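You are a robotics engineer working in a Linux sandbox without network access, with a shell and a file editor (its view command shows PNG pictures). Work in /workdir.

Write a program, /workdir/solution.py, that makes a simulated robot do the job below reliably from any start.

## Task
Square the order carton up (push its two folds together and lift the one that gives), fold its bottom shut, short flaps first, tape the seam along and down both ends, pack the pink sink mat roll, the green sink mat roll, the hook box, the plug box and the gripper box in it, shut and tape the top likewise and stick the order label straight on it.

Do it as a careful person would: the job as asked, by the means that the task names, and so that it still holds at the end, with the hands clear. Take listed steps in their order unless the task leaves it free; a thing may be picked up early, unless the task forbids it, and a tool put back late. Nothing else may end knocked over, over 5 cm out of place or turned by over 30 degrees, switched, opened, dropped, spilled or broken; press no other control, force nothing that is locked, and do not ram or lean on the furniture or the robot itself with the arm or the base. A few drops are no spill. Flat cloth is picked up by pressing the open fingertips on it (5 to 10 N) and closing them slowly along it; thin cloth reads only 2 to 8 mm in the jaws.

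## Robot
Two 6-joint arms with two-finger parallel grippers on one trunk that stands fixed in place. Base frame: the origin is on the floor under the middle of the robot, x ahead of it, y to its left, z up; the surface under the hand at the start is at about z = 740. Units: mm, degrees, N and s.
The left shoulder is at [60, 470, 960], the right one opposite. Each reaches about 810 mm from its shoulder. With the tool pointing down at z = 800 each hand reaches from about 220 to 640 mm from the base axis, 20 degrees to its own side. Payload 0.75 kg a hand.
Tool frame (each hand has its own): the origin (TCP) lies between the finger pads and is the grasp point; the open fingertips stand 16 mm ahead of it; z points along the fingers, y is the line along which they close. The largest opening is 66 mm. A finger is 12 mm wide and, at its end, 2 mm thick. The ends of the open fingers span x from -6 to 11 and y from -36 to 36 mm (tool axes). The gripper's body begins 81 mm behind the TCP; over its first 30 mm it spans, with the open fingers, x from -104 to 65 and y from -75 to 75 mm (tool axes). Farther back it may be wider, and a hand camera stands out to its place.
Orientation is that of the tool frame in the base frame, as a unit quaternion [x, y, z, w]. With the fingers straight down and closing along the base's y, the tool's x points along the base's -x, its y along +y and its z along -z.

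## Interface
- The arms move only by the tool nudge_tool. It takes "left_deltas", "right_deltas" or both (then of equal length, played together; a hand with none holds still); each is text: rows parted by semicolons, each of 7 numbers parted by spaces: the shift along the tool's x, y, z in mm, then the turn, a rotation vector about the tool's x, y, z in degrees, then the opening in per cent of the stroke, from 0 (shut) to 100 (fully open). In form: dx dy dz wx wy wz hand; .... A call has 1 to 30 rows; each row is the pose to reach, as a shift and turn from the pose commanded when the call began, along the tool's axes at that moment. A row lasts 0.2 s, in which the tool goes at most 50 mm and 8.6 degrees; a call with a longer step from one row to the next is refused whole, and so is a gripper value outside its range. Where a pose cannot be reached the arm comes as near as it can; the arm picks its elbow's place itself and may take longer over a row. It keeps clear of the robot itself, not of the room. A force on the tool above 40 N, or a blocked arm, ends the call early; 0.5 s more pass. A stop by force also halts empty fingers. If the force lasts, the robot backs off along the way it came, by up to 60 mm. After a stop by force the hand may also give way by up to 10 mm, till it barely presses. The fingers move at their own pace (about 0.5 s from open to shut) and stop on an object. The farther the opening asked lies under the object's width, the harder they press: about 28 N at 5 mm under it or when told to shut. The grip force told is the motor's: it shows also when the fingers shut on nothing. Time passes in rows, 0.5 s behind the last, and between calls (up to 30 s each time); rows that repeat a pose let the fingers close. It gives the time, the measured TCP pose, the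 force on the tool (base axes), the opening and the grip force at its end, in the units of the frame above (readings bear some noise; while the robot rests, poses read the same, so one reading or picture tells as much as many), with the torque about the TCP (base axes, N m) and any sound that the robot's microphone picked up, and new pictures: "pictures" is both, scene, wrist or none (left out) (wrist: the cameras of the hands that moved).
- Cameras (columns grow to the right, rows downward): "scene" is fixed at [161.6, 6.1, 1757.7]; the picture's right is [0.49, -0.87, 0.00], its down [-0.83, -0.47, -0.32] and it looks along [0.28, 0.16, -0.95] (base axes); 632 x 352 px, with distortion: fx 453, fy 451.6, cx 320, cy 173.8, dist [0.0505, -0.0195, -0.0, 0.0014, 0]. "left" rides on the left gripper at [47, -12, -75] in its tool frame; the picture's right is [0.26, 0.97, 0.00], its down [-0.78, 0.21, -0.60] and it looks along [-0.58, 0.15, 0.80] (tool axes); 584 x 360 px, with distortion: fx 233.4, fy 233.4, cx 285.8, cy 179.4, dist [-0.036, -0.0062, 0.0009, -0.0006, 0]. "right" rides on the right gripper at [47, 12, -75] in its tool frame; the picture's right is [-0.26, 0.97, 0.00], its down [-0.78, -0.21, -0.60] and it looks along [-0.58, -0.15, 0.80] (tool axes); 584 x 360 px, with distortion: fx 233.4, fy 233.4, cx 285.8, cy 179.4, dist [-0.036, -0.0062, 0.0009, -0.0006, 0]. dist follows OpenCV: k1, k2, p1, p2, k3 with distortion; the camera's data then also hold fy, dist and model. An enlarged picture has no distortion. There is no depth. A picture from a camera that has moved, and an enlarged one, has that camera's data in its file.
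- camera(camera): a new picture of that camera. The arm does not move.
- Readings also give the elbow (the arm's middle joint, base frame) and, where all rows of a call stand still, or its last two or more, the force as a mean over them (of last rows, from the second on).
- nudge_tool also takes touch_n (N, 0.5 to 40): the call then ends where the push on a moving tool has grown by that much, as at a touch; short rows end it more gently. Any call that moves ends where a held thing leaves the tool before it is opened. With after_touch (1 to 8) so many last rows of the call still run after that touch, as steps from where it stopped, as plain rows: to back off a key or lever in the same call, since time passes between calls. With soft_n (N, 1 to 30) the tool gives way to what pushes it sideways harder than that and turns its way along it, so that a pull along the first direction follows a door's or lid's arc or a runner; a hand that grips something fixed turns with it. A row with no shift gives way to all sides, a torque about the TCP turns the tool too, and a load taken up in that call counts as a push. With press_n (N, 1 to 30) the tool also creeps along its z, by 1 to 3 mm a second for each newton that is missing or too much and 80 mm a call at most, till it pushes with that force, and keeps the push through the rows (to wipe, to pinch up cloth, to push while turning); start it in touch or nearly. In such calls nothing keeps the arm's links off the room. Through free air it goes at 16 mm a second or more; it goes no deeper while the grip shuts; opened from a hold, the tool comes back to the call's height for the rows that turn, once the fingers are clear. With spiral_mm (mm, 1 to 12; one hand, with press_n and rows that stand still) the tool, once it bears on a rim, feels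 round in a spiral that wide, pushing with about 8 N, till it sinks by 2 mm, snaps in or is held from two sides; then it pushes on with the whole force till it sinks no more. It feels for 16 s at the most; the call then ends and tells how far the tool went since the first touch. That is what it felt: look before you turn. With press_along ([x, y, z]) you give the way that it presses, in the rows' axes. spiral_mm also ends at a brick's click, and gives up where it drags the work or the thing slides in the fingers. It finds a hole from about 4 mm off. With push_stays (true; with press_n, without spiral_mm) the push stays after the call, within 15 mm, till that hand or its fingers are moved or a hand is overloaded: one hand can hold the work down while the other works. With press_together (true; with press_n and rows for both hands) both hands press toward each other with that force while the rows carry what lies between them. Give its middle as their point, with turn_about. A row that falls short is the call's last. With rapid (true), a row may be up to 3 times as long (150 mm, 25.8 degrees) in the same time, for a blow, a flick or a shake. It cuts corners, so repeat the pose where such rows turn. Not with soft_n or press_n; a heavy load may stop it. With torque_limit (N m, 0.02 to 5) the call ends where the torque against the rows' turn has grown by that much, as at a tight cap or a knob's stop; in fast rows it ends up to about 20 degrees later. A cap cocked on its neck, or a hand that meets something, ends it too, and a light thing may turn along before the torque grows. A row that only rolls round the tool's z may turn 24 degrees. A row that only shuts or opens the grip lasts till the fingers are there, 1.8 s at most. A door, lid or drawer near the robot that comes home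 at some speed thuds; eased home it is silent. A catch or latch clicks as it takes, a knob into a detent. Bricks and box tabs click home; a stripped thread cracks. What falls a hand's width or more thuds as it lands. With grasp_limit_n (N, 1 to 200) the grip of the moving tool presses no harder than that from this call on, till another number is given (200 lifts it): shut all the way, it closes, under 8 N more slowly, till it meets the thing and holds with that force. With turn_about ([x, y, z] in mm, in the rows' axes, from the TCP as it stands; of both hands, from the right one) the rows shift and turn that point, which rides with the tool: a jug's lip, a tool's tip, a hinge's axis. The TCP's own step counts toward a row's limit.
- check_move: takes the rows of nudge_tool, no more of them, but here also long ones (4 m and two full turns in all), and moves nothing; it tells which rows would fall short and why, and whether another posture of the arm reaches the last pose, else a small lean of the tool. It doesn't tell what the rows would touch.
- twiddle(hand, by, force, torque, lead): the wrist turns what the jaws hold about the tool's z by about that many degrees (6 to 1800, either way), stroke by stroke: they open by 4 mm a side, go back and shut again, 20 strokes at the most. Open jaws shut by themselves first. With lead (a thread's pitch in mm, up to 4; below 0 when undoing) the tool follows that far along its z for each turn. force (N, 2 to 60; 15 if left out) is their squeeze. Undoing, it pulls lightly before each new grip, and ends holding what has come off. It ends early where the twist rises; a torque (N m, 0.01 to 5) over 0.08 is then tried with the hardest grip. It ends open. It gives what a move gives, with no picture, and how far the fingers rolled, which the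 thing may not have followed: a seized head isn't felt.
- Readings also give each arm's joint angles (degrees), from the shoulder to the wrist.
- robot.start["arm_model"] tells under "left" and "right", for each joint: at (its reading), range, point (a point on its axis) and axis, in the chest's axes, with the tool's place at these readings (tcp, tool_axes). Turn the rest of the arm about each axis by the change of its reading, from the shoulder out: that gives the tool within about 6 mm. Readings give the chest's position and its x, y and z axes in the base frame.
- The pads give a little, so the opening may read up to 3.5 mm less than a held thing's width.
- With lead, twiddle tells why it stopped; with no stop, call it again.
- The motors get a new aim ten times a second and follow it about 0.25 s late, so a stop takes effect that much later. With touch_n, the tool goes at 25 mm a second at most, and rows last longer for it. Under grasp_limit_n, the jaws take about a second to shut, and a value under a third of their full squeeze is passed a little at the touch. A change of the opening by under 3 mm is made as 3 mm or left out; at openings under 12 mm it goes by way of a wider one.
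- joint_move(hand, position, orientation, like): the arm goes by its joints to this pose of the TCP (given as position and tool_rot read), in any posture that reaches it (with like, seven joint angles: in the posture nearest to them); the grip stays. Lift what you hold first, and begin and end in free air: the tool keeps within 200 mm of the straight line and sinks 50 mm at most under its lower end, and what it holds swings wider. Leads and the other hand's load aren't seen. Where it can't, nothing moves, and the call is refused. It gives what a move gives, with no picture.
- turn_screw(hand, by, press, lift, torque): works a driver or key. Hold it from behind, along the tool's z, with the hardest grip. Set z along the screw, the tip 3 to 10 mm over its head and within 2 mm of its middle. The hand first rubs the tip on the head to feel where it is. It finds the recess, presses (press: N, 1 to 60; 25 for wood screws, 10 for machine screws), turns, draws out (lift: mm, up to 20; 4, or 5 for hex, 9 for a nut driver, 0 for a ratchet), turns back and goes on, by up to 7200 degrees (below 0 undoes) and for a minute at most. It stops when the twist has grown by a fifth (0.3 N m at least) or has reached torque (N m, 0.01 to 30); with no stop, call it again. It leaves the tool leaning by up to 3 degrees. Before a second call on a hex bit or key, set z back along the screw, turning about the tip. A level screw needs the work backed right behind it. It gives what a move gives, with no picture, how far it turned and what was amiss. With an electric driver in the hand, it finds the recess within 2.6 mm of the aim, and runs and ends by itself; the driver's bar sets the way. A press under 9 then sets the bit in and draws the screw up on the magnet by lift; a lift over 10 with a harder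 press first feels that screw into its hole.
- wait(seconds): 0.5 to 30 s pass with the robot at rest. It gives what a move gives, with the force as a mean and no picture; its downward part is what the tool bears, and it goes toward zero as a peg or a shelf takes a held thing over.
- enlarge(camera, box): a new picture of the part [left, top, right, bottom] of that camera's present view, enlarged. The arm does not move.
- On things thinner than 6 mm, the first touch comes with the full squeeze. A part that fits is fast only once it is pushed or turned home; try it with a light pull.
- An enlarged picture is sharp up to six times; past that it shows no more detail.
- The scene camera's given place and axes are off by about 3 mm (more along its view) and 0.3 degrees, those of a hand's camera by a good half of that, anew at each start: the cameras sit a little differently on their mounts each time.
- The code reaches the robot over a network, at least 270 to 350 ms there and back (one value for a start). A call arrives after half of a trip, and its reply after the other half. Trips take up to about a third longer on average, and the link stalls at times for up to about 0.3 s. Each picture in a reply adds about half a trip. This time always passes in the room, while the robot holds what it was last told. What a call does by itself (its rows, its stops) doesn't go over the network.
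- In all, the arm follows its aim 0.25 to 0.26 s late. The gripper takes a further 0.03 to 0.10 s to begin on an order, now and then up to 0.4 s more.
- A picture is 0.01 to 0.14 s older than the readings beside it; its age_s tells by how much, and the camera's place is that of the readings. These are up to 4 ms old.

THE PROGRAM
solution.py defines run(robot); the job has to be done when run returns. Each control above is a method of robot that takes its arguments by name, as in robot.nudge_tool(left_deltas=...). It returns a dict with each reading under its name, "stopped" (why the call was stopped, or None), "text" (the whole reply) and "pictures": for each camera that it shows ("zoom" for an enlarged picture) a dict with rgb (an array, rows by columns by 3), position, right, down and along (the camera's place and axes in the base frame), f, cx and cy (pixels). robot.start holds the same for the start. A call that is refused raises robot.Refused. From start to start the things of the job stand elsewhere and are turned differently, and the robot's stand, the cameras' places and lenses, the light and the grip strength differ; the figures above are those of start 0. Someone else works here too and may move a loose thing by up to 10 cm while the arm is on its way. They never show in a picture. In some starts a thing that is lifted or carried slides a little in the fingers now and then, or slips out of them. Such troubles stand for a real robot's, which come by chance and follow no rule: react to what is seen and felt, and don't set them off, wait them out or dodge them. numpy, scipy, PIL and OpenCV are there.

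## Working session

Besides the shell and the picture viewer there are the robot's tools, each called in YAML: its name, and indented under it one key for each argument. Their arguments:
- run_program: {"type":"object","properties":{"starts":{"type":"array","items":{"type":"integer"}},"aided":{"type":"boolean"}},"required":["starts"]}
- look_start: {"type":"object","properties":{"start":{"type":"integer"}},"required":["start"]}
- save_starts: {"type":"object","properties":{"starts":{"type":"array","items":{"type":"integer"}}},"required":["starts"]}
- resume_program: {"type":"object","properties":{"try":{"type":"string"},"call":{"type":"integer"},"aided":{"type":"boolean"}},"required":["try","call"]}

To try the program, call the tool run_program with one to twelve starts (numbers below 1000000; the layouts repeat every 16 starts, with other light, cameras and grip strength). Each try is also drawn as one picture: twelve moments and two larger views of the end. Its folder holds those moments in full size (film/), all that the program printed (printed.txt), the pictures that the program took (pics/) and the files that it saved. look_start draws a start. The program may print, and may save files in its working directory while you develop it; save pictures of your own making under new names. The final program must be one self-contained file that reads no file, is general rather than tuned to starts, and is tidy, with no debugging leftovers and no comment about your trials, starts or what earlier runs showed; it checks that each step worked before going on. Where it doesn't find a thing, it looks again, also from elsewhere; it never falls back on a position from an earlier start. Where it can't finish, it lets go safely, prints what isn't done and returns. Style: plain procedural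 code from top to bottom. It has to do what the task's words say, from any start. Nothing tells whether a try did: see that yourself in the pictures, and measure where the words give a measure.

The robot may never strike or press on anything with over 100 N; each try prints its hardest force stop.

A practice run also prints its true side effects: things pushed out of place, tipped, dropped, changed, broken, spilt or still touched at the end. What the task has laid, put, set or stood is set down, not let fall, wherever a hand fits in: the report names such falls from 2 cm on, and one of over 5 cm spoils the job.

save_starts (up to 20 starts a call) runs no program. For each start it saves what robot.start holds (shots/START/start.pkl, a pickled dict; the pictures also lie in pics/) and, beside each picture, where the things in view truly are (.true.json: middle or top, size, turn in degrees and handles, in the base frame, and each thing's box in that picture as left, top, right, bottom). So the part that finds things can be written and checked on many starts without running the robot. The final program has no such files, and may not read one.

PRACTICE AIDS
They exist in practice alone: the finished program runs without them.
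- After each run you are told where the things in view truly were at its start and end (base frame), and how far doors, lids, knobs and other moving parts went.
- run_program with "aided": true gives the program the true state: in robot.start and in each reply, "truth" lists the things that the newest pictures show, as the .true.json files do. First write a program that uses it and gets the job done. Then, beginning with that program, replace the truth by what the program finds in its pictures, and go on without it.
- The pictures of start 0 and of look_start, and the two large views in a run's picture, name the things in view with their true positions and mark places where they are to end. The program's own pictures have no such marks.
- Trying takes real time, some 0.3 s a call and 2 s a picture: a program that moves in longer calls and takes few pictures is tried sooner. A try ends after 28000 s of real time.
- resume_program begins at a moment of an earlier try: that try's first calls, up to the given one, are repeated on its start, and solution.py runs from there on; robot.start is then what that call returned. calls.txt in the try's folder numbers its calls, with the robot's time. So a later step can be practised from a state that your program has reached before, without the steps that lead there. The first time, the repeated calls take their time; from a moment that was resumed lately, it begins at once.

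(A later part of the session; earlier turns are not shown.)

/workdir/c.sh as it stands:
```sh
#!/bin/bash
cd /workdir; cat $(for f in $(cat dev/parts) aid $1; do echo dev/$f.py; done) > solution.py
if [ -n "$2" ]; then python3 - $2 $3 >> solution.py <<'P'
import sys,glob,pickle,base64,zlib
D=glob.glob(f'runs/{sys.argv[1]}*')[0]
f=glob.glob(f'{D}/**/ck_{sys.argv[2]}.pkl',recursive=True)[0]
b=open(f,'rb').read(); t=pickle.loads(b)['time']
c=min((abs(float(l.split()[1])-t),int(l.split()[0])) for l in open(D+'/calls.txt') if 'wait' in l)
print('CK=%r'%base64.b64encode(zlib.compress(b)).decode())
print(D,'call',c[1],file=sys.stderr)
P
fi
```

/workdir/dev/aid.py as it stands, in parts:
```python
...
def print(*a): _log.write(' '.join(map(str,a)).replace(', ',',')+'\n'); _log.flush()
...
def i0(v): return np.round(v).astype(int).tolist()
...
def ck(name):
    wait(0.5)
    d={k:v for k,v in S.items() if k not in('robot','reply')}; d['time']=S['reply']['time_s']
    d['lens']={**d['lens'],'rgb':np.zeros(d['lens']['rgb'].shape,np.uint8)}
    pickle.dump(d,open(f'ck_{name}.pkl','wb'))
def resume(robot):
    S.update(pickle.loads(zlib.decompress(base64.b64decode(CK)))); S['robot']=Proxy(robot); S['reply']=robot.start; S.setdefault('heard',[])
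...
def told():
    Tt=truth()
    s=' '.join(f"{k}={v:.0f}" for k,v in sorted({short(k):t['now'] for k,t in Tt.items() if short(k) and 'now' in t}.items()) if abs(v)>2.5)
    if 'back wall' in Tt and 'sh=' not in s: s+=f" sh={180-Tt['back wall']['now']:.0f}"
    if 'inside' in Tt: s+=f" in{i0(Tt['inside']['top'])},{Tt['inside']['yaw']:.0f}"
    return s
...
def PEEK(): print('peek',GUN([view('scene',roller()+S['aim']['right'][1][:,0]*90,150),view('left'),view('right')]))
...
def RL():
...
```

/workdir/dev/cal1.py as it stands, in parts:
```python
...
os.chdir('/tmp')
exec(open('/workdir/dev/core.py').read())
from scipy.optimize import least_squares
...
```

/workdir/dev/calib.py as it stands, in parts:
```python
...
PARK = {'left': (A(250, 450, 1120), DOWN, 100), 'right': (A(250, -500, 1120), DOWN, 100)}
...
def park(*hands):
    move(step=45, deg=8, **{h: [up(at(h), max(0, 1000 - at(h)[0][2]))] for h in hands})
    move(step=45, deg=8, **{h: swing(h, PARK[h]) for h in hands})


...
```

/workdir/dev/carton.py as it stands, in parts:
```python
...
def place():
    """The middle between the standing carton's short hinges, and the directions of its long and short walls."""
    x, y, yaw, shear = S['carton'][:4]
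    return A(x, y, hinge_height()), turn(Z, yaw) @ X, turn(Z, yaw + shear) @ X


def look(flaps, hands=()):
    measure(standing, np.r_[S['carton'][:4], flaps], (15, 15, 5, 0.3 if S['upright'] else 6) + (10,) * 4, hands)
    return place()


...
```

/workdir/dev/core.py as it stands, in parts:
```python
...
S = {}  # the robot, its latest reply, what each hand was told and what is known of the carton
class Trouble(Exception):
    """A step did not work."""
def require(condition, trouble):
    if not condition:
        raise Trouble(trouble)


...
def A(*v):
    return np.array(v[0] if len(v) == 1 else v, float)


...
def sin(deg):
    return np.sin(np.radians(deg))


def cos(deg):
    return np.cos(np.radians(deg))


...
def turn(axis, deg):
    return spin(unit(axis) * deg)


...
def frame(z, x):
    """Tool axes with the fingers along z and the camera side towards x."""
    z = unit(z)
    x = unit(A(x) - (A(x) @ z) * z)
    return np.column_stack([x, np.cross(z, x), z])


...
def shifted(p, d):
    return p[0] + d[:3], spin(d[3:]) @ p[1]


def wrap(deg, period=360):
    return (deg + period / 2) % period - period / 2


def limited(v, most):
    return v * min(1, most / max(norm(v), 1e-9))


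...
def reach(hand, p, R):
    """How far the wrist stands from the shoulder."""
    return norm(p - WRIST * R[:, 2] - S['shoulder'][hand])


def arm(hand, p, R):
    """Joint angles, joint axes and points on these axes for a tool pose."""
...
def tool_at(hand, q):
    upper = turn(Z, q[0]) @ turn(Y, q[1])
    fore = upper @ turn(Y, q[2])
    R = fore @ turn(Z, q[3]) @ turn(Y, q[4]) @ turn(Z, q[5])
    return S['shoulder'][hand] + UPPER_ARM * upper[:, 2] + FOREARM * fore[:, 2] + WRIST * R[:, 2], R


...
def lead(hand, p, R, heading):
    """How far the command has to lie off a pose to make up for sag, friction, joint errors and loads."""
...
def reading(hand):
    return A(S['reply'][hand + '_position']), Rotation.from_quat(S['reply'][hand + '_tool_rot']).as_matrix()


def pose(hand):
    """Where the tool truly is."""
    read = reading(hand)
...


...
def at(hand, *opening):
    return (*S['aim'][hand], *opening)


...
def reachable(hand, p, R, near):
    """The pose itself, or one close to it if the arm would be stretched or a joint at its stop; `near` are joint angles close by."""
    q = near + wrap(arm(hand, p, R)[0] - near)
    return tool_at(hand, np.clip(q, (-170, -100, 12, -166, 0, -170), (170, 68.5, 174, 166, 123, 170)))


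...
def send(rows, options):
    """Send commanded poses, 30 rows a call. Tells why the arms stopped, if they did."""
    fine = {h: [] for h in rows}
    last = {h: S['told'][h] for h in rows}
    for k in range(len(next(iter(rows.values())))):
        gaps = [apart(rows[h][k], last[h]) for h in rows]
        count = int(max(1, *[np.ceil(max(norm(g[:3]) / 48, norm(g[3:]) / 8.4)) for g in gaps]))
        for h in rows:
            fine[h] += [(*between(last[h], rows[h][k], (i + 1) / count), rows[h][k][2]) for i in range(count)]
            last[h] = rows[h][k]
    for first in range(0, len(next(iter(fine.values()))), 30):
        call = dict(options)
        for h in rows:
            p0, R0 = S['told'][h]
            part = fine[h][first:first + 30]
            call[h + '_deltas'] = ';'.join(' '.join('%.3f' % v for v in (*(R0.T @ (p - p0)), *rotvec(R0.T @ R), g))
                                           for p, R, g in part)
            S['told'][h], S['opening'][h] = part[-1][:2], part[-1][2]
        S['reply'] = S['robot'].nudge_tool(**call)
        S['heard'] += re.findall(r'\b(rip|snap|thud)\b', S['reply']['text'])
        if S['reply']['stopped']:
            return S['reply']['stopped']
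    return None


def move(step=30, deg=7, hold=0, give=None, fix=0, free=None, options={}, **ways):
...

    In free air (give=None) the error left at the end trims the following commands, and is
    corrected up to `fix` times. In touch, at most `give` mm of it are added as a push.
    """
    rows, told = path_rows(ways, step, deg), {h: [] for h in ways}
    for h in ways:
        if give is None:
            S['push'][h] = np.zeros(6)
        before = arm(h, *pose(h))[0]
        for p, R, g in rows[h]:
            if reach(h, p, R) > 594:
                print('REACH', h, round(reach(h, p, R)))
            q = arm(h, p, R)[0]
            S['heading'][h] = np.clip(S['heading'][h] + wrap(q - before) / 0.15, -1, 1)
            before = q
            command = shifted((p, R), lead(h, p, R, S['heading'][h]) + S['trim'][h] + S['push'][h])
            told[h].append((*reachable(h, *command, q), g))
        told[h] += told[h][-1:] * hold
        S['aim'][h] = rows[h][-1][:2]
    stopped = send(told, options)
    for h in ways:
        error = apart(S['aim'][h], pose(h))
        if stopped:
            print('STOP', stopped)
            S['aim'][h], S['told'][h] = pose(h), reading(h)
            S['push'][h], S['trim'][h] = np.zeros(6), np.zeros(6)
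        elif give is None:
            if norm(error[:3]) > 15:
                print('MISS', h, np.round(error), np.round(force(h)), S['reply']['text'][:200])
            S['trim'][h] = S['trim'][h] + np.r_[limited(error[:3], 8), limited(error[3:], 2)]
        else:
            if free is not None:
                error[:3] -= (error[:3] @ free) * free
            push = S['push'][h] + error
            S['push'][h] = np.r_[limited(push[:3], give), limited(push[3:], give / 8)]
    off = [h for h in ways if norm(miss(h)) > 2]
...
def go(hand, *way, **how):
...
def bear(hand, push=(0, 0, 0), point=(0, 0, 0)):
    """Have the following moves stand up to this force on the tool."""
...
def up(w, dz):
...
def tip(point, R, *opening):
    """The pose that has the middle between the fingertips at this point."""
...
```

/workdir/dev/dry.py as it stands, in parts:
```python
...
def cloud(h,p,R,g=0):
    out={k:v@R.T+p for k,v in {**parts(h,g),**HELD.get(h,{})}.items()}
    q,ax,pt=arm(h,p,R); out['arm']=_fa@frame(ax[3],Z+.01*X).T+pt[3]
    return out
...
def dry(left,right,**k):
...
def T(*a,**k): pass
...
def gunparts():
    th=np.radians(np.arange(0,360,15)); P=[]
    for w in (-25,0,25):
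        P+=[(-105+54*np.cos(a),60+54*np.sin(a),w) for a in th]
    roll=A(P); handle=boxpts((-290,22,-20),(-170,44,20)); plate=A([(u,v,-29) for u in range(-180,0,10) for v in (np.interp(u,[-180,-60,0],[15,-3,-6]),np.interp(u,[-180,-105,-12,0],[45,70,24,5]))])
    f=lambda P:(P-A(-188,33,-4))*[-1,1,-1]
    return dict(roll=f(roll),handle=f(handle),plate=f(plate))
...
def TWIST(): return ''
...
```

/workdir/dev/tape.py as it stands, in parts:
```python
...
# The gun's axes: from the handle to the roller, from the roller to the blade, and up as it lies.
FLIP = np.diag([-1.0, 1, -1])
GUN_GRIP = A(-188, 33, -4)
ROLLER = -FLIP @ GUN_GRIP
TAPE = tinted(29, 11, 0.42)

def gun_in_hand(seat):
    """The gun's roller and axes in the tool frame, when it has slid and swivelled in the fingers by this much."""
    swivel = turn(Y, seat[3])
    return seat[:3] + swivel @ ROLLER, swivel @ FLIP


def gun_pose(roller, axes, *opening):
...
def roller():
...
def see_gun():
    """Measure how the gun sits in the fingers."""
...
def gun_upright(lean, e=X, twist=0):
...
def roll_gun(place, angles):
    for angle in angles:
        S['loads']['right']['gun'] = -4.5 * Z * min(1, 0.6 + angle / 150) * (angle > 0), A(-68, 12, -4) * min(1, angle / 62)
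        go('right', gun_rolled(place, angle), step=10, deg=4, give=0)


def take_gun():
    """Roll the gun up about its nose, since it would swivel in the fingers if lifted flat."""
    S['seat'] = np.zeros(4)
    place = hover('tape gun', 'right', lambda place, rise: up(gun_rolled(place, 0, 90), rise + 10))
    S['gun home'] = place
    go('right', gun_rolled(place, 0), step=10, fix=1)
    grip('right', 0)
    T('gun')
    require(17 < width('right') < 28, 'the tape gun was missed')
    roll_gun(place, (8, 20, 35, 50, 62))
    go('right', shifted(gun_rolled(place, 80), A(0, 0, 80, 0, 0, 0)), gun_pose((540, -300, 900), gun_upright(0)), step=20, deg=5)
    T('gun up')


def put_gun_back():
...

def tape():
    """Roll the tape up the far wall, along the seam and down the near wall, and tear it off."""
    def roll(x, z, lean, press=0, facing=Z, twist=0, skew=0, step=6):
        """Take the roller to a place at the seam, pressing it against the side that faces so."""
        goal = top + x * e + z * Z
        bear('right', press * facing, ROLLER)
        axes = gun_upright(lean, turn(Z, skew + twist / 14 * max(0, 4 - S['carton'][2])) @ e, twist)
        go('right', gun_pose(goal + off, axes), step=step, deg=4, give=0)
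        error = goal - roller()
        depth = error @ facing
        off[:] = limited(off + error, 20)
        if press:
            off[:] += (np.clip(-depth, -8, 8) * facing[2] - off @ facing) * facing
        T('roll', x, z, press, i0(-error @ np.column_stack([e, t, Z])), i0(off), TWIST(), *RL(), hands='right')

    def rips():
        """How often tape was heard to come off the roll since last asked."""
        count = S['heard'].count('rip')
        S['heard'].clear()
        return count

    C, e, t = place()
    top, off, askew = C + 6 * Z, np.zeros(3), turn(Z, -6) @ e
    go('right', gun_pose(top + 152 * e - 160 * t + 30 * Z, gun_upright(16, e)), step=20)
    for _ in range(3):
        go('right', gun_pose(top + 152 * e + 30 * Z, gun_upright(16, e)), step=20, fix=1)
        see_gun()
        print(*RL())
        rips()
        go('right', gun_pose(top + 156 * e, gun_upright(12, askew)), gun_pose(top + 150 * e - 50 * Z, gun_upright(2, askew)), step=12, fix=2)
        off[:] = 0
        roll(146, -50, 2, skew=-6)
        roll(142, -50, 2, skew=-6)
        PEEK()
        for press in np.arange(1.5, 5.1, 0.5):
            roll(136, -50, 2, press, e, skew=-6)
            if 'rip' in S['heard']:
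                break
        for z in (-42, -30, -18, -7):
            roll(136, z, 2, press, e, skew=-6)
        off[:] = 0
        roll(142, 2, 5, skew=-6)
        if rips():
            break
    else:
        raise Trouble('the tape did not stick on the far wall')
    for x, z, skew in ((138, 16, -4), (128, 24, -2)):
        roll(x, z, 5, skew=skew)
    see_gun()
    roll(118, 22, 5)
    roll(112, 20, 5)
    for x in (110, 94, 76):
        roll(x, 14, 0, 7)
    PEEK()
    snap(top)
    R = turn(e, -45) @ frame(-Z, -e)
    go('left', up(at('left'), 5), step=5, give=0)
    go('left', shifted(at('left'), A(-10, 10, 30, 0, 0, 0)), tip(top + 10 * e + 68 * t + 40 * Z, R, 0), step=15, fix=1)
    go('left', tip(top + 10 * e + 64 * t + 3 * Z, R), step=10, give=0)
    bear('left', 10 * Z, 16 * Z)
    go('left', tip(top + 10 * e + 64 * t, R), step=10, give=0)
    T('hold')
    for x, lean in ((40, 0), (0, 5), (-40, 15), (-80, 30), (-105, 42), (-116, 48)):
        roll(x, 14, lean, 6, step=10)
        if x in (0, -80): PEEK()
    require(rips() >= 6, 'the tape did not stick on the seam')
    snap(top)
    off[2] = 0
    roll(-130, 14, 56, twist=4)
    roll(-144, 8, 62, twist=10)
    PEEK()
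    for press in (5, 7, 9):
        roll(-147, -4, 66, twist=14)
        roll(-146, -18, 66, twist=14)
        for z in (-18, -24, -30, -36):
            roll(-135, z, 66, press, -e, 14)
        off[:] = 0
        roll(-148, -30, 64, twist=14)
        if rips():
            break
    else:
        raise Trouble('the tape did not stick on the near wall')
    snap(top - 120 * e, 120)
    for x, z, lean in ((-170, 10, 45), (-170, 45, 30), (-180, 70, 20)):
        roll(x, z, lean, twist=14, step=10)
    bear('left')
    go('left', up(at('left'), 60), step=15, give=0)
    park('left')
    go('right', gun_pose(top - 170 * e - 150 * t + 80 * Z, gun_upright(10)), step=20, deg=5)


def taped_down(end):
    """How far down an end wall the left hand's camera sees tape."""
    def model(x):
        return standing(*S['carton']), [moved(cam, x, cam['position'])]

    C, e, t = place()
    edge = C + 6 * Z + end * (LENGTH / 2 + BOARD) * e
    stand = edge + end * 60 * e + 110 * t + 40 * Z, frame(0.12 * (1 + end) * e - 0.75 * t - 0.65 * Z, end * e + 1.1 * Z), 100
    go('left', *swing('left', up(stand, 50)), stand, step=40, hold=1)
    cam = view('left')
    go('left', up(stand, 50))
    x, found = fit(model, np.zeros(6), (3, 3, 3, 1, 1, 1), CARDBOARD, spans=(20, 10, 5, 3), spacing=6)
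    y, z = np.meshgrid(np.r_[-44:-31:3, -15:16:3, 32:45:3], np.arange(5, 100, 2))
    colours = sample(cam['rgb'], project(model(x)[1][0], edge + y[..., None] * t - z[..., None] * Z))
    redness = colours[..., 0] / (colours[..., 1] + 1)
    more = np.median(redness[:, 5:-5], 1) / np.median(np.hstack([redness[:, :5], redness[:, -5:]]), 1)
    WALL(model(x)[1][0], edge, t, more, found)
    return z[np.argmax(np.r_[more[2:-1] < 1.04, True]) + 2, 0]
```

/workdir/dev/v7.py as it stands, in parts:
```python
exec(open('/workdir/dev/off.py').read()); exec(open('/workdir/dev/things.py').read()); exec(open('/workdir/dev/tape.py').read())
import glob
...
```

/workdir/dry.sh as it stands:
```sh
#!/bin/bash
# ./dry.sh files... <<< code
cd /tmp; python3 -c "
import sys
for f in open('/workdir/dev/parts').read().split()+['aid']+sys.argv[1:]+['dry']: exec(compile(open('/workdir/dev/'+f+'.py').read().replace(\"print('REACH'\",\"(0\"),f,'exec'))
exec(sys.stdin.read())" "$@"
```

View /workdir/pics/m.png

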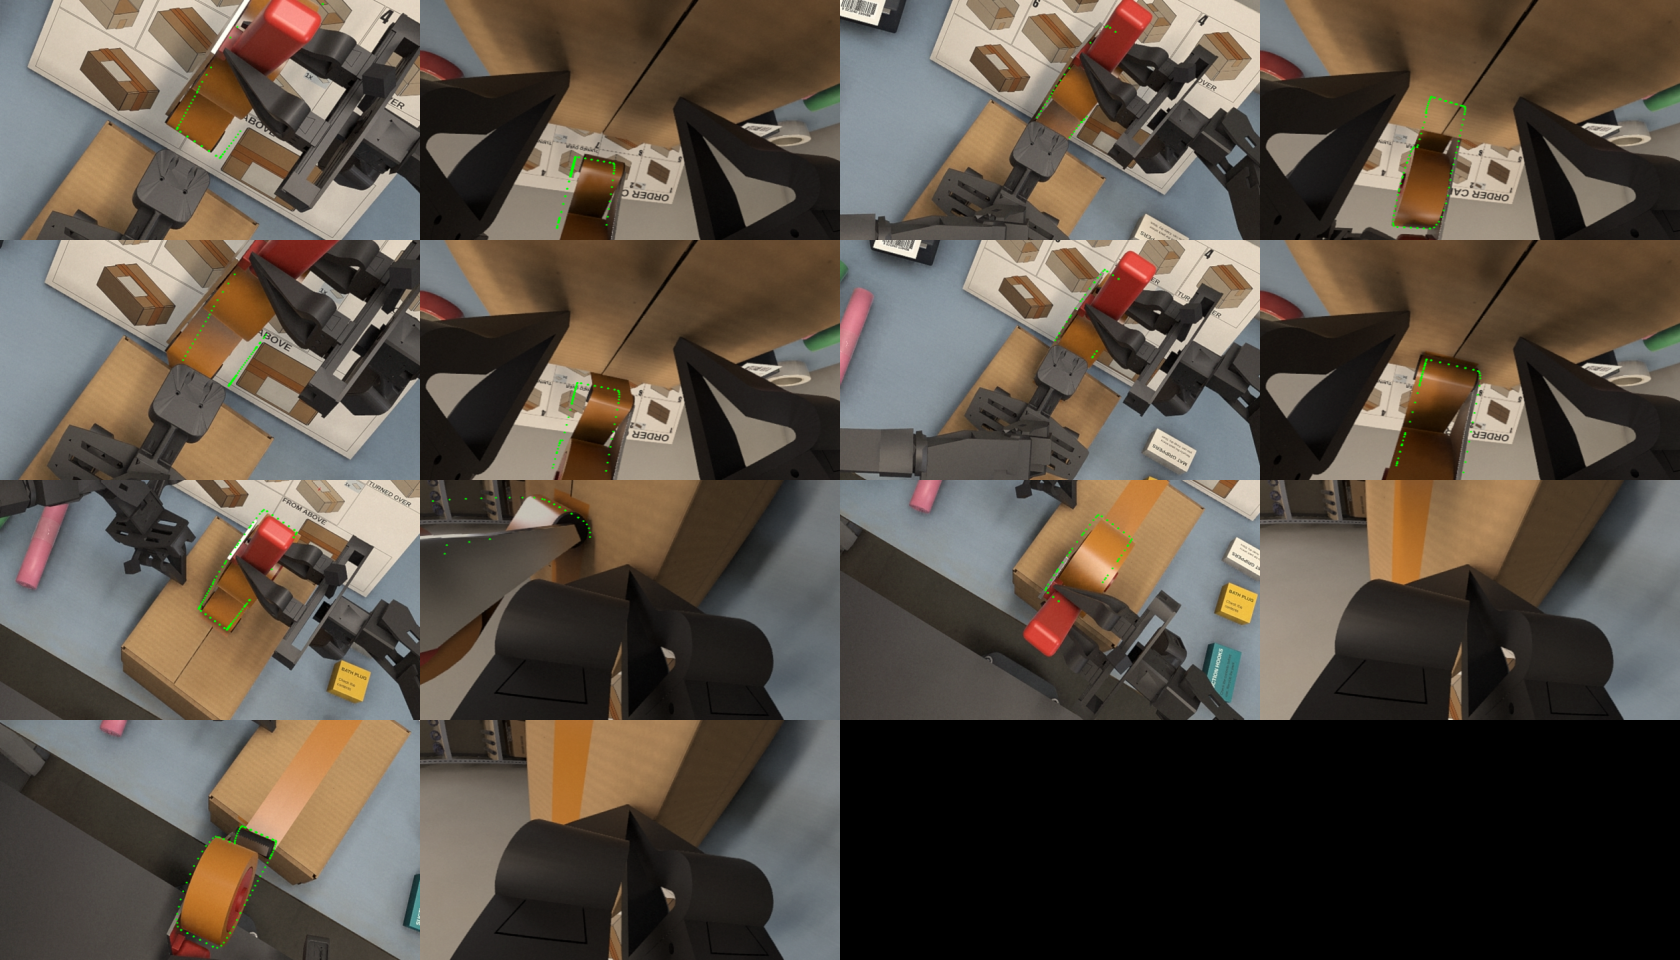

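```bash
cd /workdir; ./dry.sh <<'P'
for th,u in ((0,-188),(12,-194),(20,-198)):
  GUN_GRIP=A(u,33,-6); ROLLER=-FLIP@GUN_GRIP; S['seat']=A(0,0,0,th)
  for up_,C in ((0,A(400,-11,929)),(1,A(405,-13,845))):
    out=[]
    for yaw in (-7,0):
      e=turn(Z,yaw)@X
      for nm,x,z,lean,tw in (('far',150,-50,2,0),('edge',150,20,8,0),('top',-116,14,48,0),('near',-147,-40,60,0),('near',-147,-40,60,10)):
        for s in sorted(range(-30,30),key=abs):
          p,R=gun_pose(C+x*e+z*Z,gun_upright(lean,turn(Z,s)@e,tw)); q=arm('right',p,R)[0]
          if q[1]<62 and reach('right',p,R)<575 and 0<q[3]<155: break
        out.append(f"{nm}:{s}({q[3]:.0f},{q[4]:.0f},{q[5]:.0f})")
      out.append('|')
    print(th,up_,*out)
P
```

```text
0 0 far:0(98,57,74) edge:0(92,55,78) top:4(153,37,-26) near:14(153,56,-44) near:11(154,37,-41) | far:-6(96,56,78) edge:-6(90,55,81) top:0(145,40,-20) near:6(154,57,-45) near:4(154,38,-42) |
0 1 far:-3(107,57,59) edge:0(101,57,63) top:6(155,54,-33) near:15(154,73,-51) near:14(154,54,-48) | far:-13(110,52,58) edge:-1(95,62,71) top:0(152,56,-31) near:7(155,74,-53) near:7(153,56,-48) |
12 0 far:0(78,56,92) edge:-1(72,54,96) top:10(151,22,-23) near:22(153,46,-43) near:20(154,27,-42) | far:-10(77,51,93) edge:-12(70,48,99) top:2(154,22,-26) near:15(153,46,-43) near:13(154,28,-42) |
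12 1 far:0(86,54,77) edge:0(82,52,79) top:13(153,41,-30) near:24(153,65,-51) near:23(155,46,-49) | far:-8(86,52,79) edge:-2(79,57,84) top:6(153,42,-30) near:16(155,66,-52) near:16(155,47,-50) |
20 0 far:-4(65,53,104) edge:-8(55,49,112) top:13(155,11,-26) near:27(154,38,-43) near:26(154,20,-43) | far:-15(62,47,108) edge:-20(49,42,119) top:6(152,12,-24) near:20(153,39,-43) near:19(153,21,-42) |
20 1 far:0(73,54,89) edge:0(68,52,92) top:17(154,31,-30) near:-30(-99,64,-112) near:-30(-87,57,-128) | far:-8(71,52,92) edge:-6(66,53,95) top:10(153,32,-29) near:22(154,60,-52) near:23(153,42,-50) |
```

```bash
cd /workdir; ./dry.sh <<'P'
for th,u in ((-12,-194),(-20,-198)):
  GUN_GRIP=A(u,33,-6); ROLLER=-FLIP@GUN_GRIP; S['seat']=A(0,0,0,th)
  for up_,C in ((0,A(400,-11,929)),(1,A(405,-13,845))):
    out=[]
    for yaw in (-7,0):
      e=turn(Z,yaw)@X
      for nm,x,z,lean,tw in (('far',150,-50,2,0),('edge',150,20,8,0),('top',-116,14,48,0),('near',-147,-40,60,0),('near',-147,-40,60,10)):
        for s in sorted(range(-30,30),key=abs):
          p,R=gun_pose(C+x*e+z*Z,gun_upright(lean,turn(Z,s)@e,tw)); q=arm('right',p,R)[0]
          if q[1]<62 and reach('right',p,R)<575 and 0<q[3]<155: break
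        out.append(f"{nm}:{s}({q[3]:.0f},{q[4]:.0f},{q[5]:.0f})")
      out.append('|')
    print(th,up_,*out)
P
```

```text
-12 0 far:0(113,63,63) edge:0(109,60,65) top:0(151,51,-26) near:6(153,64,-45) near:3(154,45,-41) | far:-8(114,59,63) edge:-5(107,60,69) top:0(137,57,-16) near:0(151,66,-45) near:0(146,49,-37) |
-12 1 far:-11(129,61,41) edge:0(114,65,53) top:0(154,66,-34) near:6(155,78,-52) near:5(154,61,-47) | far:-22(135,56,36) edge:-5(112,64,57) top:0(142,71,-28) near:0(152,81,-53) near:0(150,64,-47) |
-20 0 far:-1(123,66,56) edge:0(118,64,59) top:0(145,61,-23) near:0(154,68,-47) near:0(149,52,-38) | far:-12(126,62,52) edge:-5(116,63,63) top:0(134,68,-16) near:0(142,74,-42) near:0(137,59,-33) |
-20 1 far:-20(146,64,27) edge:0(122,70,49) top:0(147,74,-32) near:0(155,81,-53) near:0(153,65,-46) | far:-30(151,61,23) edge:-11(125,65,45) top:0(136,80,-27) near:0(143,86,-51) near:0(141,71,-43) |
```

```bash
cd /workdir; cp dev/tape.py dev/tape_old.py; python3 - <<'P'
s=open('dev/tape.py').read()
s=s.replace('''FLIP = np.diag([-1.0, 1, -1])
GUN_GRIP = A(-188, 33, -4)
ROLLER = -FLIP @ GUN_GRIP
''','''# The fingers lie aslant on the handle, where they hold it more firmly.
HELD = turn(Y, -18) @ np.diag([-1.0, 1, -1])
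GUN_GRIP, GUN_MASS = A(-199, 33, -6), A(-120, 45, 0)
ROLLER = -HELD @ GUN_GRIP
''').replace("swivel @ FLIP","swivel @ HELD")
s=s.replace("A(-68, 12, -4) * min(1, angle / 62)","HELD @ (GUN_MASS - GUN_GRIP) * min(1, angle / 62)")
a=s.index("def tape():"); b=s.index("def taped_down")
s=s[:a]+'''def tape():
    """Roll the tape up the far wall, along the seam and down the near wall, and tear it off."""
    def over(x, z, lean, twist=0, y=0):
        """The pose with the roller at a place by the seam; the gun is turned aside as far as the arm needs it."""
        for skew in sorted(range(-20, 21), key=abs):
            p, R = gun_pose(top + x * e + y * t + z * Z, gun_upright(lean, turn(Z, skew) @ e, twist))
            q = arm('right', p, R)[0]
            if q[1] < 64 and 0 < q[3] < 155:
                break
        return p, R

    def roll(x, z, lean, press=0, facing=Z, twist=0, step=6):
        """Take the roller to a place at the seam, pressing it against the side that faces so."""
        bear('right', press * facing, ROLLER)
        p, R = over(x, z, lean, twist)
        go('right', (p + off, R), step=step, deg=4, give=0)
        error = top + x * e + z * Z - roller()
        off[:] = limited(off + error, 20)
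        if press:
            off[:] += (np.clip(-error[2], -8, 8) * facing[2] - off @ facing) * facing
        T('roll', x, z, press, i0(-error @ np.column_stack([e, t, Z])), i0(off), TWIST(), *RL(), hands='right')

    def rips():
        """How often tape was heard to come off the roll since last asked."""
        count = S['heard'].count('rip')
        S['heard'].clear()
        return count

    C, e, t = place()
    top, off = C + 6 * Z, np.zeros(3)
    go('right', over(152, 30, 16, 5, -160), step=20)
    for _ in range(3):
        go('right', over(152, 30, 16, 5), step=20, fix=1)
        see_gun()
        print(*RL())
        rips()
        go('right', over(156, 0, 12, 8), over(150, -50, 2, 10), step=12, fix=2)
        off[:] = 0
        roll(146, -50, 2, twist=10)
        roll(142, -50, 2, twist=10)
        for press in np.arange(2, 6.1, 0.5):
            roll(136, -50, 2, press, e, 10)
            if 'rip' in S['heard']:
                break
        for z in (-42, -30, -18, -7):
            roll(136, z, 2, press, e, 10)
        off[:] = 0
        roll(142, 2, 5, twist=8)
        if rips():
            break
    else:
        raise Trouble('the tape did not stick on the far wall')
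    roll(138, 16, 5, twist=4)
    roll(128, 24, 5)
    see_gun()
    roll(118, 22, 5)
    roll(112, 20, 5)
    for x in (110, 94, 76):
        roll(x, 14, 0, 7)
    R = turn(e, -45) @ frame(-Z, -e)
    go('left', up(at('left'), 5), step=5, give=0)
    go('left', shifted(at('left'), A(-10, 10, 30, 0, 0, 0)), tip(top + 10 * e + 68 * t + 40 * Z, R, 0), step=15, fix=1)
    go('left', tip(top + 10 * e + 64 * t + 3 * Z, R), step=10, give=0)
    bear('left', 10 * Z, 16 * Z)
    go('left', tip(top + 10 * e + 64 * t, R), step=10, give=0)
    T('hold')
    for x, lean in ((40, 0), (0, 5), (-40, 15), (-80, 30), (-105, 42), (-116, 48)):
        roll(x, 14, lean, 6, step=10)
    require(rips() >= 6, 'the tape did not stick on the seam')
    off[2] = 0
    roll(-130, 14, 56, twist=2)
    roll(-144, 8, 62, twist=5)
    PEEK()
    for _ in range(3):
        roll(-147, -4, 64, twist=8)
        roll(-146, -18, 64, twist=8)
        roll(-141, -18, 64, twist=8)
        for press in np.arange(2, 8.1):
            roll(-135, -18, 64, press, -e, 8)
            if 'rip' in S['heard']:
                break
        for z in (-26, -34, -42, -50):
            roll(-135, z, 64, press, -e, 8)
        off[:] = 0
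        roll(-148, -44, 64, twist=8)
        if rips():
            break
    else:
        raise Trouble('the tape did not stick on the near wall')
    PEEK()
    for x, z, lean in ((-170, 10, 45), (-170, 45, 30), (-180, 70, 20)):
        roll(x, z, lean, twist=8, step=10)
    bear('left')
    go('left', up(at('left'), 60), step=15, give=0)
    park('left')
    go('right', over(-170, 80, 10, 0, -150), step=20, deg=5)


'''+s[b:]
open('dev/tape.py','w').write(s)
s=open('dev/core.py').read()
s=s.replace('''        if S['reply']['stopped']:
            return S['reply']['stopped']
''','''        if S['reply']['stopped'] or 'out of reach' in S['reply']['text']:
            return S['reply']['stopped'] or 'out of reach'
''')
s=s.replace('''        before = arm(h, *pose(h))[0]
        for p, R, g in rows[h]:''','''        before, joints = arm(h, *pose(h))[0], arm(h, *S['told'][h])[0]
        for p, R, g in rows[h]:''')
s=s.replace('''            told[h].append((*reachable(h, *command, q), g))
''','''            joints = reachable(h, *command, joints)
            told[h].append((*tool_at(h, joints), g))
''')
s=s.replace('''    """The pose itself, or one close to it if the arm would be stretched or a joint at its stop; `near` are joint angles close by."""
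    q = near + wrap(arm(hand, p, R)[0] - near)
    return tool_at(hand, np.clip(q, (-170, -100, 12, -166, 0, -170), (170, 68.5, 174, 166, 123, 170)))''','''    """Joint angles for the pose, on from the ones given, that keep clear of the joints' stops."""
    q = near + wrap(arm(hand, p, R)[0] - near)
    return np.clip(q, (-170, -100, 12, -166, 0, -170), (170, 68.5, 174, 166, 123, 170))''')
s=s.replace('''            S['aim'][h], S['told'][h] = pose(h), reading(h)
''','''            S['aim'][h], S['told'][h] = pose(h), reading(h)
            if not S['reply']['stopped']:
                S['told'][h] = shifted(pose(h), lead(h, *pose(h), S['heading'][h]))
''')
open('dev/core.py','w').write(s)
s=open('dev/dry.py').read()
s=s.replace("f=lambda P:(P-A(-188,33,-4))*[-1,1,-1]","f=lambda P:(P-GUN_GRIP)@globals()['GUNHELD'].T").replace("HELD={}","GUNHELD=HELD; CARRIED={}").replace("HELD.get(h","CARRIED.get(h")
open('dev/dry.py','w').write(s)
P
cat /tmp/d4.py
```

```text
S['upright']=UP; S['carton']=A(420 if UP else 398,-10,YAW,90); C,e,t=place()
dry(tip(C + 15 * e + 6 * Z, frame(sin(30) * e - cos(30) * Z, -e), 100),PARK['right'],ang=[90]*4,C=C,more={k:STUFF[k] for k in ('feeder',)}); DRY['lim']=8
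DRY['things']['tape gun']=A(492,-345,0)
def see_gun(): pass
class H(list):
    def count(s,k): return 9
S['heard']=H()
def width(h): return 22
take_gun(); HELD['right']=gunparts(); tape()
```

```bash
cd /workdir; cat > /tmp/d4.py <<'P'
S['upright']=UP; S['carton']=A(405 if UP else 400,-12,YAW,90); C,e,t=place()
dry(tip(C + 15 * e + 6 * Z, frame(sin(30) * e - cos(30) * Z, -e), 100),PARK['right'],ang=[90]*4,C=C,more={k:STUFF[k] for k in ('feeder',)}); DRY['lim']=8
DRY['things']['tape gun']=A(492,-345,0)
def see_gun(): pass
def PEEK(): pass
def RL(): return ''
class H(list):
    def count(s,k): return 9
    def __contains__(s,k): return True
S['heard']=H()
def width(h): return 22
take_gun(); CARRIED['right']=gunparts(); tape(); put_gun_back()
P
(echo "UP=1;YAW=-5"; cat /tmp/d4.py) | ./dry.sh 2>&1 | awk 'NF>2 || /!!/' | cut -c1-150 | uniq | head -50
```

```text
take_gun:72 r:414[5,65,11] r.f-table=6
take_gun:73 r:412[5,59,11] r.f-table=6
roll:107 r:323[151,67,50] r.plate-nearW=8
roll:107 r:324[151,68,51] r.plate-nearW=8
roll:107 r:325[151,69,52] r.rail-plat=5 r.plate-nearW=8
roll:107 r:326[151,70,52] r.rail-plat=-3 r.plate-plat=4 r.plate-nearW=8
roll:107 r:325[154,70,53] r.rail-plat=-1 r.plate-plat=2
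roll:107 r:329[153,68,50] r.plate-plat=6
MISS right [-12.  -7.  20.   4.   4.   4.] [0. 0. 0.] 
roll_gun:64 r:447[32,95,25] r.plate-table=6
roll_gun:64 r:431[26,82,17] r.plate-table=4
roll_gun:64 r:418[17,69,5] r.plate-table=2
roll_gun:64 r:413[8,61,11] r.plate-table=0 r.roll-table=4 r.f-table=6
put_gun_back:87 r:412[5,59,11] r.plate-table=0 r.roll-table=4 r.f-table=6
```

```bash
cd /workdir; python3 - <<'P'
s=open('dev/tape.py').read()
s=s.replace("roll(-144, 8, 62, twist=5)","roll(-144, 8, 60, twist=6)").replace(", 64, twist=8)",", 60, twist=10)").replace(", 64, press, -e, 8)",", 60, press, -e, 10)").replace("(-26, -34, -42, -50)","(-26, -34, -41, -48)").replace("roll(x, z, lean, twist=8, step=10)","roll(x, z, lean, twist=10, step=10)")
open('dev/tape.py','w').write(s)
P
(echo "UP=1;YAW=-5"; cat /tmp/d4.py) | ./dry.sh 2>&1 | cut -c1-150 | tail -32 | head -22;  (echo "UP=0;YAW=-5"; cat /tmp/d4.py) | ./dry.sh 2>&1 | cut -c1-150 | grep -E '=|!!|SH|MISS' | uniq | head
```

```text
roll:107 r:320[149,73,41]
roll:107 r:319[151,69,45]
roll:107 r:327[151,63,44]
roll:107 r:327[151,62,44]
roll:107 r:328[150,62,44]
roll:107 r:329[149,62,43]
roll:107 r:329[149,63,44] r.plate-nearW=6 r.plate-nearF=8
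roll:107 r:330[150,64,45] r.plate-nearW=6
roll:107 r:330[150,65,45] r.plate-nearW=6
roll:107 r:331[150,66,46] r.plate-nearW=6
roll:107 r:330[152,66,47] r.plate-plat=7
roll:107 r:335[152,65,45]
roll:107 r:355[151,55,24]
roll:107 r:369[147,50,8]
tape:185 l:470[58,50,8]
park:15 l:494[49,58,12]
park:16 l:488[42,104,11]
tape:187 r:353[146,73,24]
put_gun_back:83 r:519[130,123,69]
MISS right [-12.  -7.  20.   4.   4.   4.] [0. 0. 0.] 
put_gun_back:84 r:481[42,123,30]
put_gun_back:84 r:467[37,110,30]
take_gun:72 r:414[5,65,11] r.f-table=6
take_gun:73 r:412[5,59,11] r.f-table=6
roll:107 r:336[145,50,34] r.plate-nearW=6 r.plate-nearF=8
roll:107 r:334[145,51,36] r.plate-nearW=6
roll:107 r:333[146,52,37] r.plate-nearW=6
roll:107 r:332[147,54,37] r.plate-nearW=6
MISS right [-12.  -7.  20.   4.   4.   4.] [0. 0. 0.] 
roll_gun:64 r:447[32,95,25] r.plate-table=6
roll_gun:64 r:431[26,82,17] r.plate-table=4
roll_gun:64 r:418[17,69,5] r.plate-table=2
```

```bash
cd /workdir; sed -i 's/gun_pose((540, -300, 900), gun_upright(0))/gun_pose((540, -280, 900), gun_upright(0, X, 15))/g; s/shifted(gun_rolled(place, 80), A(0, 0, 80, 0, 0, 0))/up(gun_rolled(place, 68), 80)/g' dev/tape.py; (echo "UP=1;YAW=-5"; cat /tmp/d4.py) | ./dry.sh 2>&1 | cut -c1-150 | grep -E 'gun|MISS|!!'; cat > dev/e44.py <<'P'
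def run(robot):
    resume(robot)
    try:
        take_gun(); ck('g'); tape(); put_gun_back(); ck('t0'); look([90]*4); T('note', 'walls', taped_down(-1), taped_down(1))
    except Trouble as e: print(e)
P
./c.sh e44 076_start0 c0
```

```text
take_gun:72 r:414[5,65,11] r.f-table=6
take_gun:73 r:412[5,59,11] r.f-table=6
roll_gun:64 r:414[12,64,6]
roll_gun:64 r:421[20,73,9]
roll_gun:64 r:434[27,85,19]
roll_gun:64 r:452[33,98,27]
roll_gun:64 r:468[36,109,31]
take_gun:77 r:529[94,122,73]
put_gun_back:83 r:529[130,122,73]
put_gun_back:84 r:472[40,118,30]
roll_gun:64 r:468[36,109,31]
roll_gun:64 r:462[35,105,30]
roll_gun:64 r:447[32,95,25] r.plate-table=6
roll_gun:64 r:431[26,82,17] r.plate-table=4
roll_gun:64 r:418[17,69,5] r.plate-table=2
roll_gun:64 r:413[8,61,11] r.plate-table=-0 r.roll-table=4 r.f-table=6
put_gun_back:87 r:412[5,59,11] r.plate-table=-0 r.roll-table=4 r.f-table=6
put_gun_back:88 r:425[5,76,12]runs/076_start0 call 172
```

```bash
cd /workdir; sed -i 's/up(gun_rolled(place, 68), 80)/up(gun_rolled(place, 62), 70)/g' dev/tape.py; ./c.sh e44 076_start0 c0; cat > t.sh <<'P'
#!/bin/bash
cd /workdir; D=${1:-$(ls -d runs/* | sort | tail -1)}; sed 's/||.*//; s/|r p.*F/F/; s/ tz[^/]*\// /; s/ low.* n / /' $D/log.txt | grep -v '^left\|^peek\|^recog'| tr '\n' '~' | sed 's/   >> heard: \([a-z,]*\)~/\1 /g' | tr '~' '\n' | cut -c1-130
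P
chmod +x t.sh
```

```text
runs/076_start0 call 172
```

resume_program:
  try: "076_start0"
  call: 172
  aided: true

```text
start 0: the program ran to its end; ended at 482 s after 89 calls; force stops 1, the hardest at 40 N; side effects: order carton back bottom is still touched; order carton front bottom is still touched; order gun is still touched; picture: runs/079_start0/film.png
truly, at the start (base frame, mm): sink mat roll middle [434.0, 317.0, 760.0], turned -169.0 degrees; order carton inside top [395.0, 120.0, 828.0], turned -90.0 degrees; sink mat roll middle [459.0, 410.0, 760.0], turned 176.0 degrees; hook box middle [349.0, -274.0, 757.0], turned 10.0 degrees; plug box middle [463.0, -256.0, 757.0], turned -83.0 degrees; gripper box middle [543.0, -245.0, 755.0], turned 88.0 degrees; order label middle [657.0, 324.0, 815.0], turned -77.0 degrees; order carton left bottom flap middle [350.0, 155.0, 749.0], turned to 0.0 degrees (shut 90.0, open 0.0); order carton back bottom flap middle [346.0, -50.0, 752.0], turned to 0.0 degrees (shut 90.0, open 0.0); order carton left wall middle [440.0, 155.0, 749.0], turned to 2.0 degrees (shut 90.0, open 0.0); order carton front bottom flap middle [346.0, 120.0, 742.0], turned to 0.0 degrees (shut 90.0, open 0.0); order carton back wall middle [440.0, -50.0, 752.0], turned to 178.0 degrees (shut 90.0, open 0.0); order carton left top flap middle [530.0, 155.0, 749.0], turned to 0.0 degrees (shut 90.0, open 0.0); order carton front top flap middle [534.0, 120.0, 742.0], turned to 0.0 degrees (shut 90.0, open 0.0); order carton back top flap middle [534.0, -50.0, 752.0], turned to 0.0 degrees (shut 90.0, open 0.0); stock tape roll middle [430.0, 530.0, 764.0], turned -90.0 degrees
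truly, at the end (base frame, mm): order carton middle [416.0, 70.0, 876.0], turned 173.0 degrees; sink mat roll middle [434.0, 317.0, 760.0], turned -169.0 degrees; order carton inside top [406.0, -16.0, 921.0], turned 173.0 degrees; sink mat roll middle [459.0, 410.0, 760.0], turned 176.0 degrees; hook box middle [349.0, -274.0, 757.0], turned 10.0 degrees; plug box middle [463.0, -256.0, 757.0], turned -83.0 degrees; gripper box middle [543.0, -245.0, 755.0], turned 88.0 degrees; order label middle [657.0, 324.0, 815.0], turned -77.0 degrees; order carton back bottom flap middle [399.0, -60.0, 935.0], turned to 79.0 degrees (shut 90.0, open 0.0); order carton front bottom flap middle [411.0, 28.0, 933.0], turned to 81.6 degrees (shut 90.0, open 0.0); order carton left bottom flap middle [483.0, -25.0, 924.0], turned to 89.3 degrees (shut 90.0, open 0.0); order carton right bottom flap middle [327.0, -7.0, 924.0], turned to 89.2 degrees (shut 90.0, open 0.0); red tape gun middle [593.0, -2.0, 1066.0], turned 45.0 degrees; order carton back wall middle [394.0, -102.0, 876.0], turned to 90.5 degrees (shut 90.0, open 0.0); order carton left wall middle [526.0, -30.0, 876.0], turned to 89.5 degrees (shut 90.0, open 0.0); order carton right wall middle [284.0, -2.0, 876.0], turned to 89.5 degrees (shut 90.0, open 0.0)
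truly, parts that move: order carton left bottom flap turns from 90 (shut) to 0 (open) degrees: 0 at the start, 0 to 90 on the way, 89.3 at the end; order carton back bottom flap turns from 90 (shut) to 0 (open) degrees: 0 at the start, 0 to 90.3 on the way, 79 at the end; order carton left wall turns from 90 (shut) to 0 (open) degrees: 2 at the start, 2 to 89.5 on the way, 89.5 at the end; order carton front bottom flap turns from 90 (shut) to 0 (open) degrees: 0 at the start, 0 to 90.3 on the way, 81.6 at the end; order carton back wall turns from 90 (shut) to 0 (open) degrees: 178 at the start, 90.5 to 178 on the way, 90.5 at the end; order carton left top flap turns from 90 (shut) to 0 (open) degrees: 0 at the start, 0 to 0 on the way, -0 at the end; order carton front top flap turns from 90 (shut) to 0 (open) degrees: 0 at the start, 0 to 0 on the way, 0 at the end; order carton back top flap turns from 90 (shut) to 0 (open) degrees: 0 at the start, -3.3 to 0 on the way, -3.3 at the end
```

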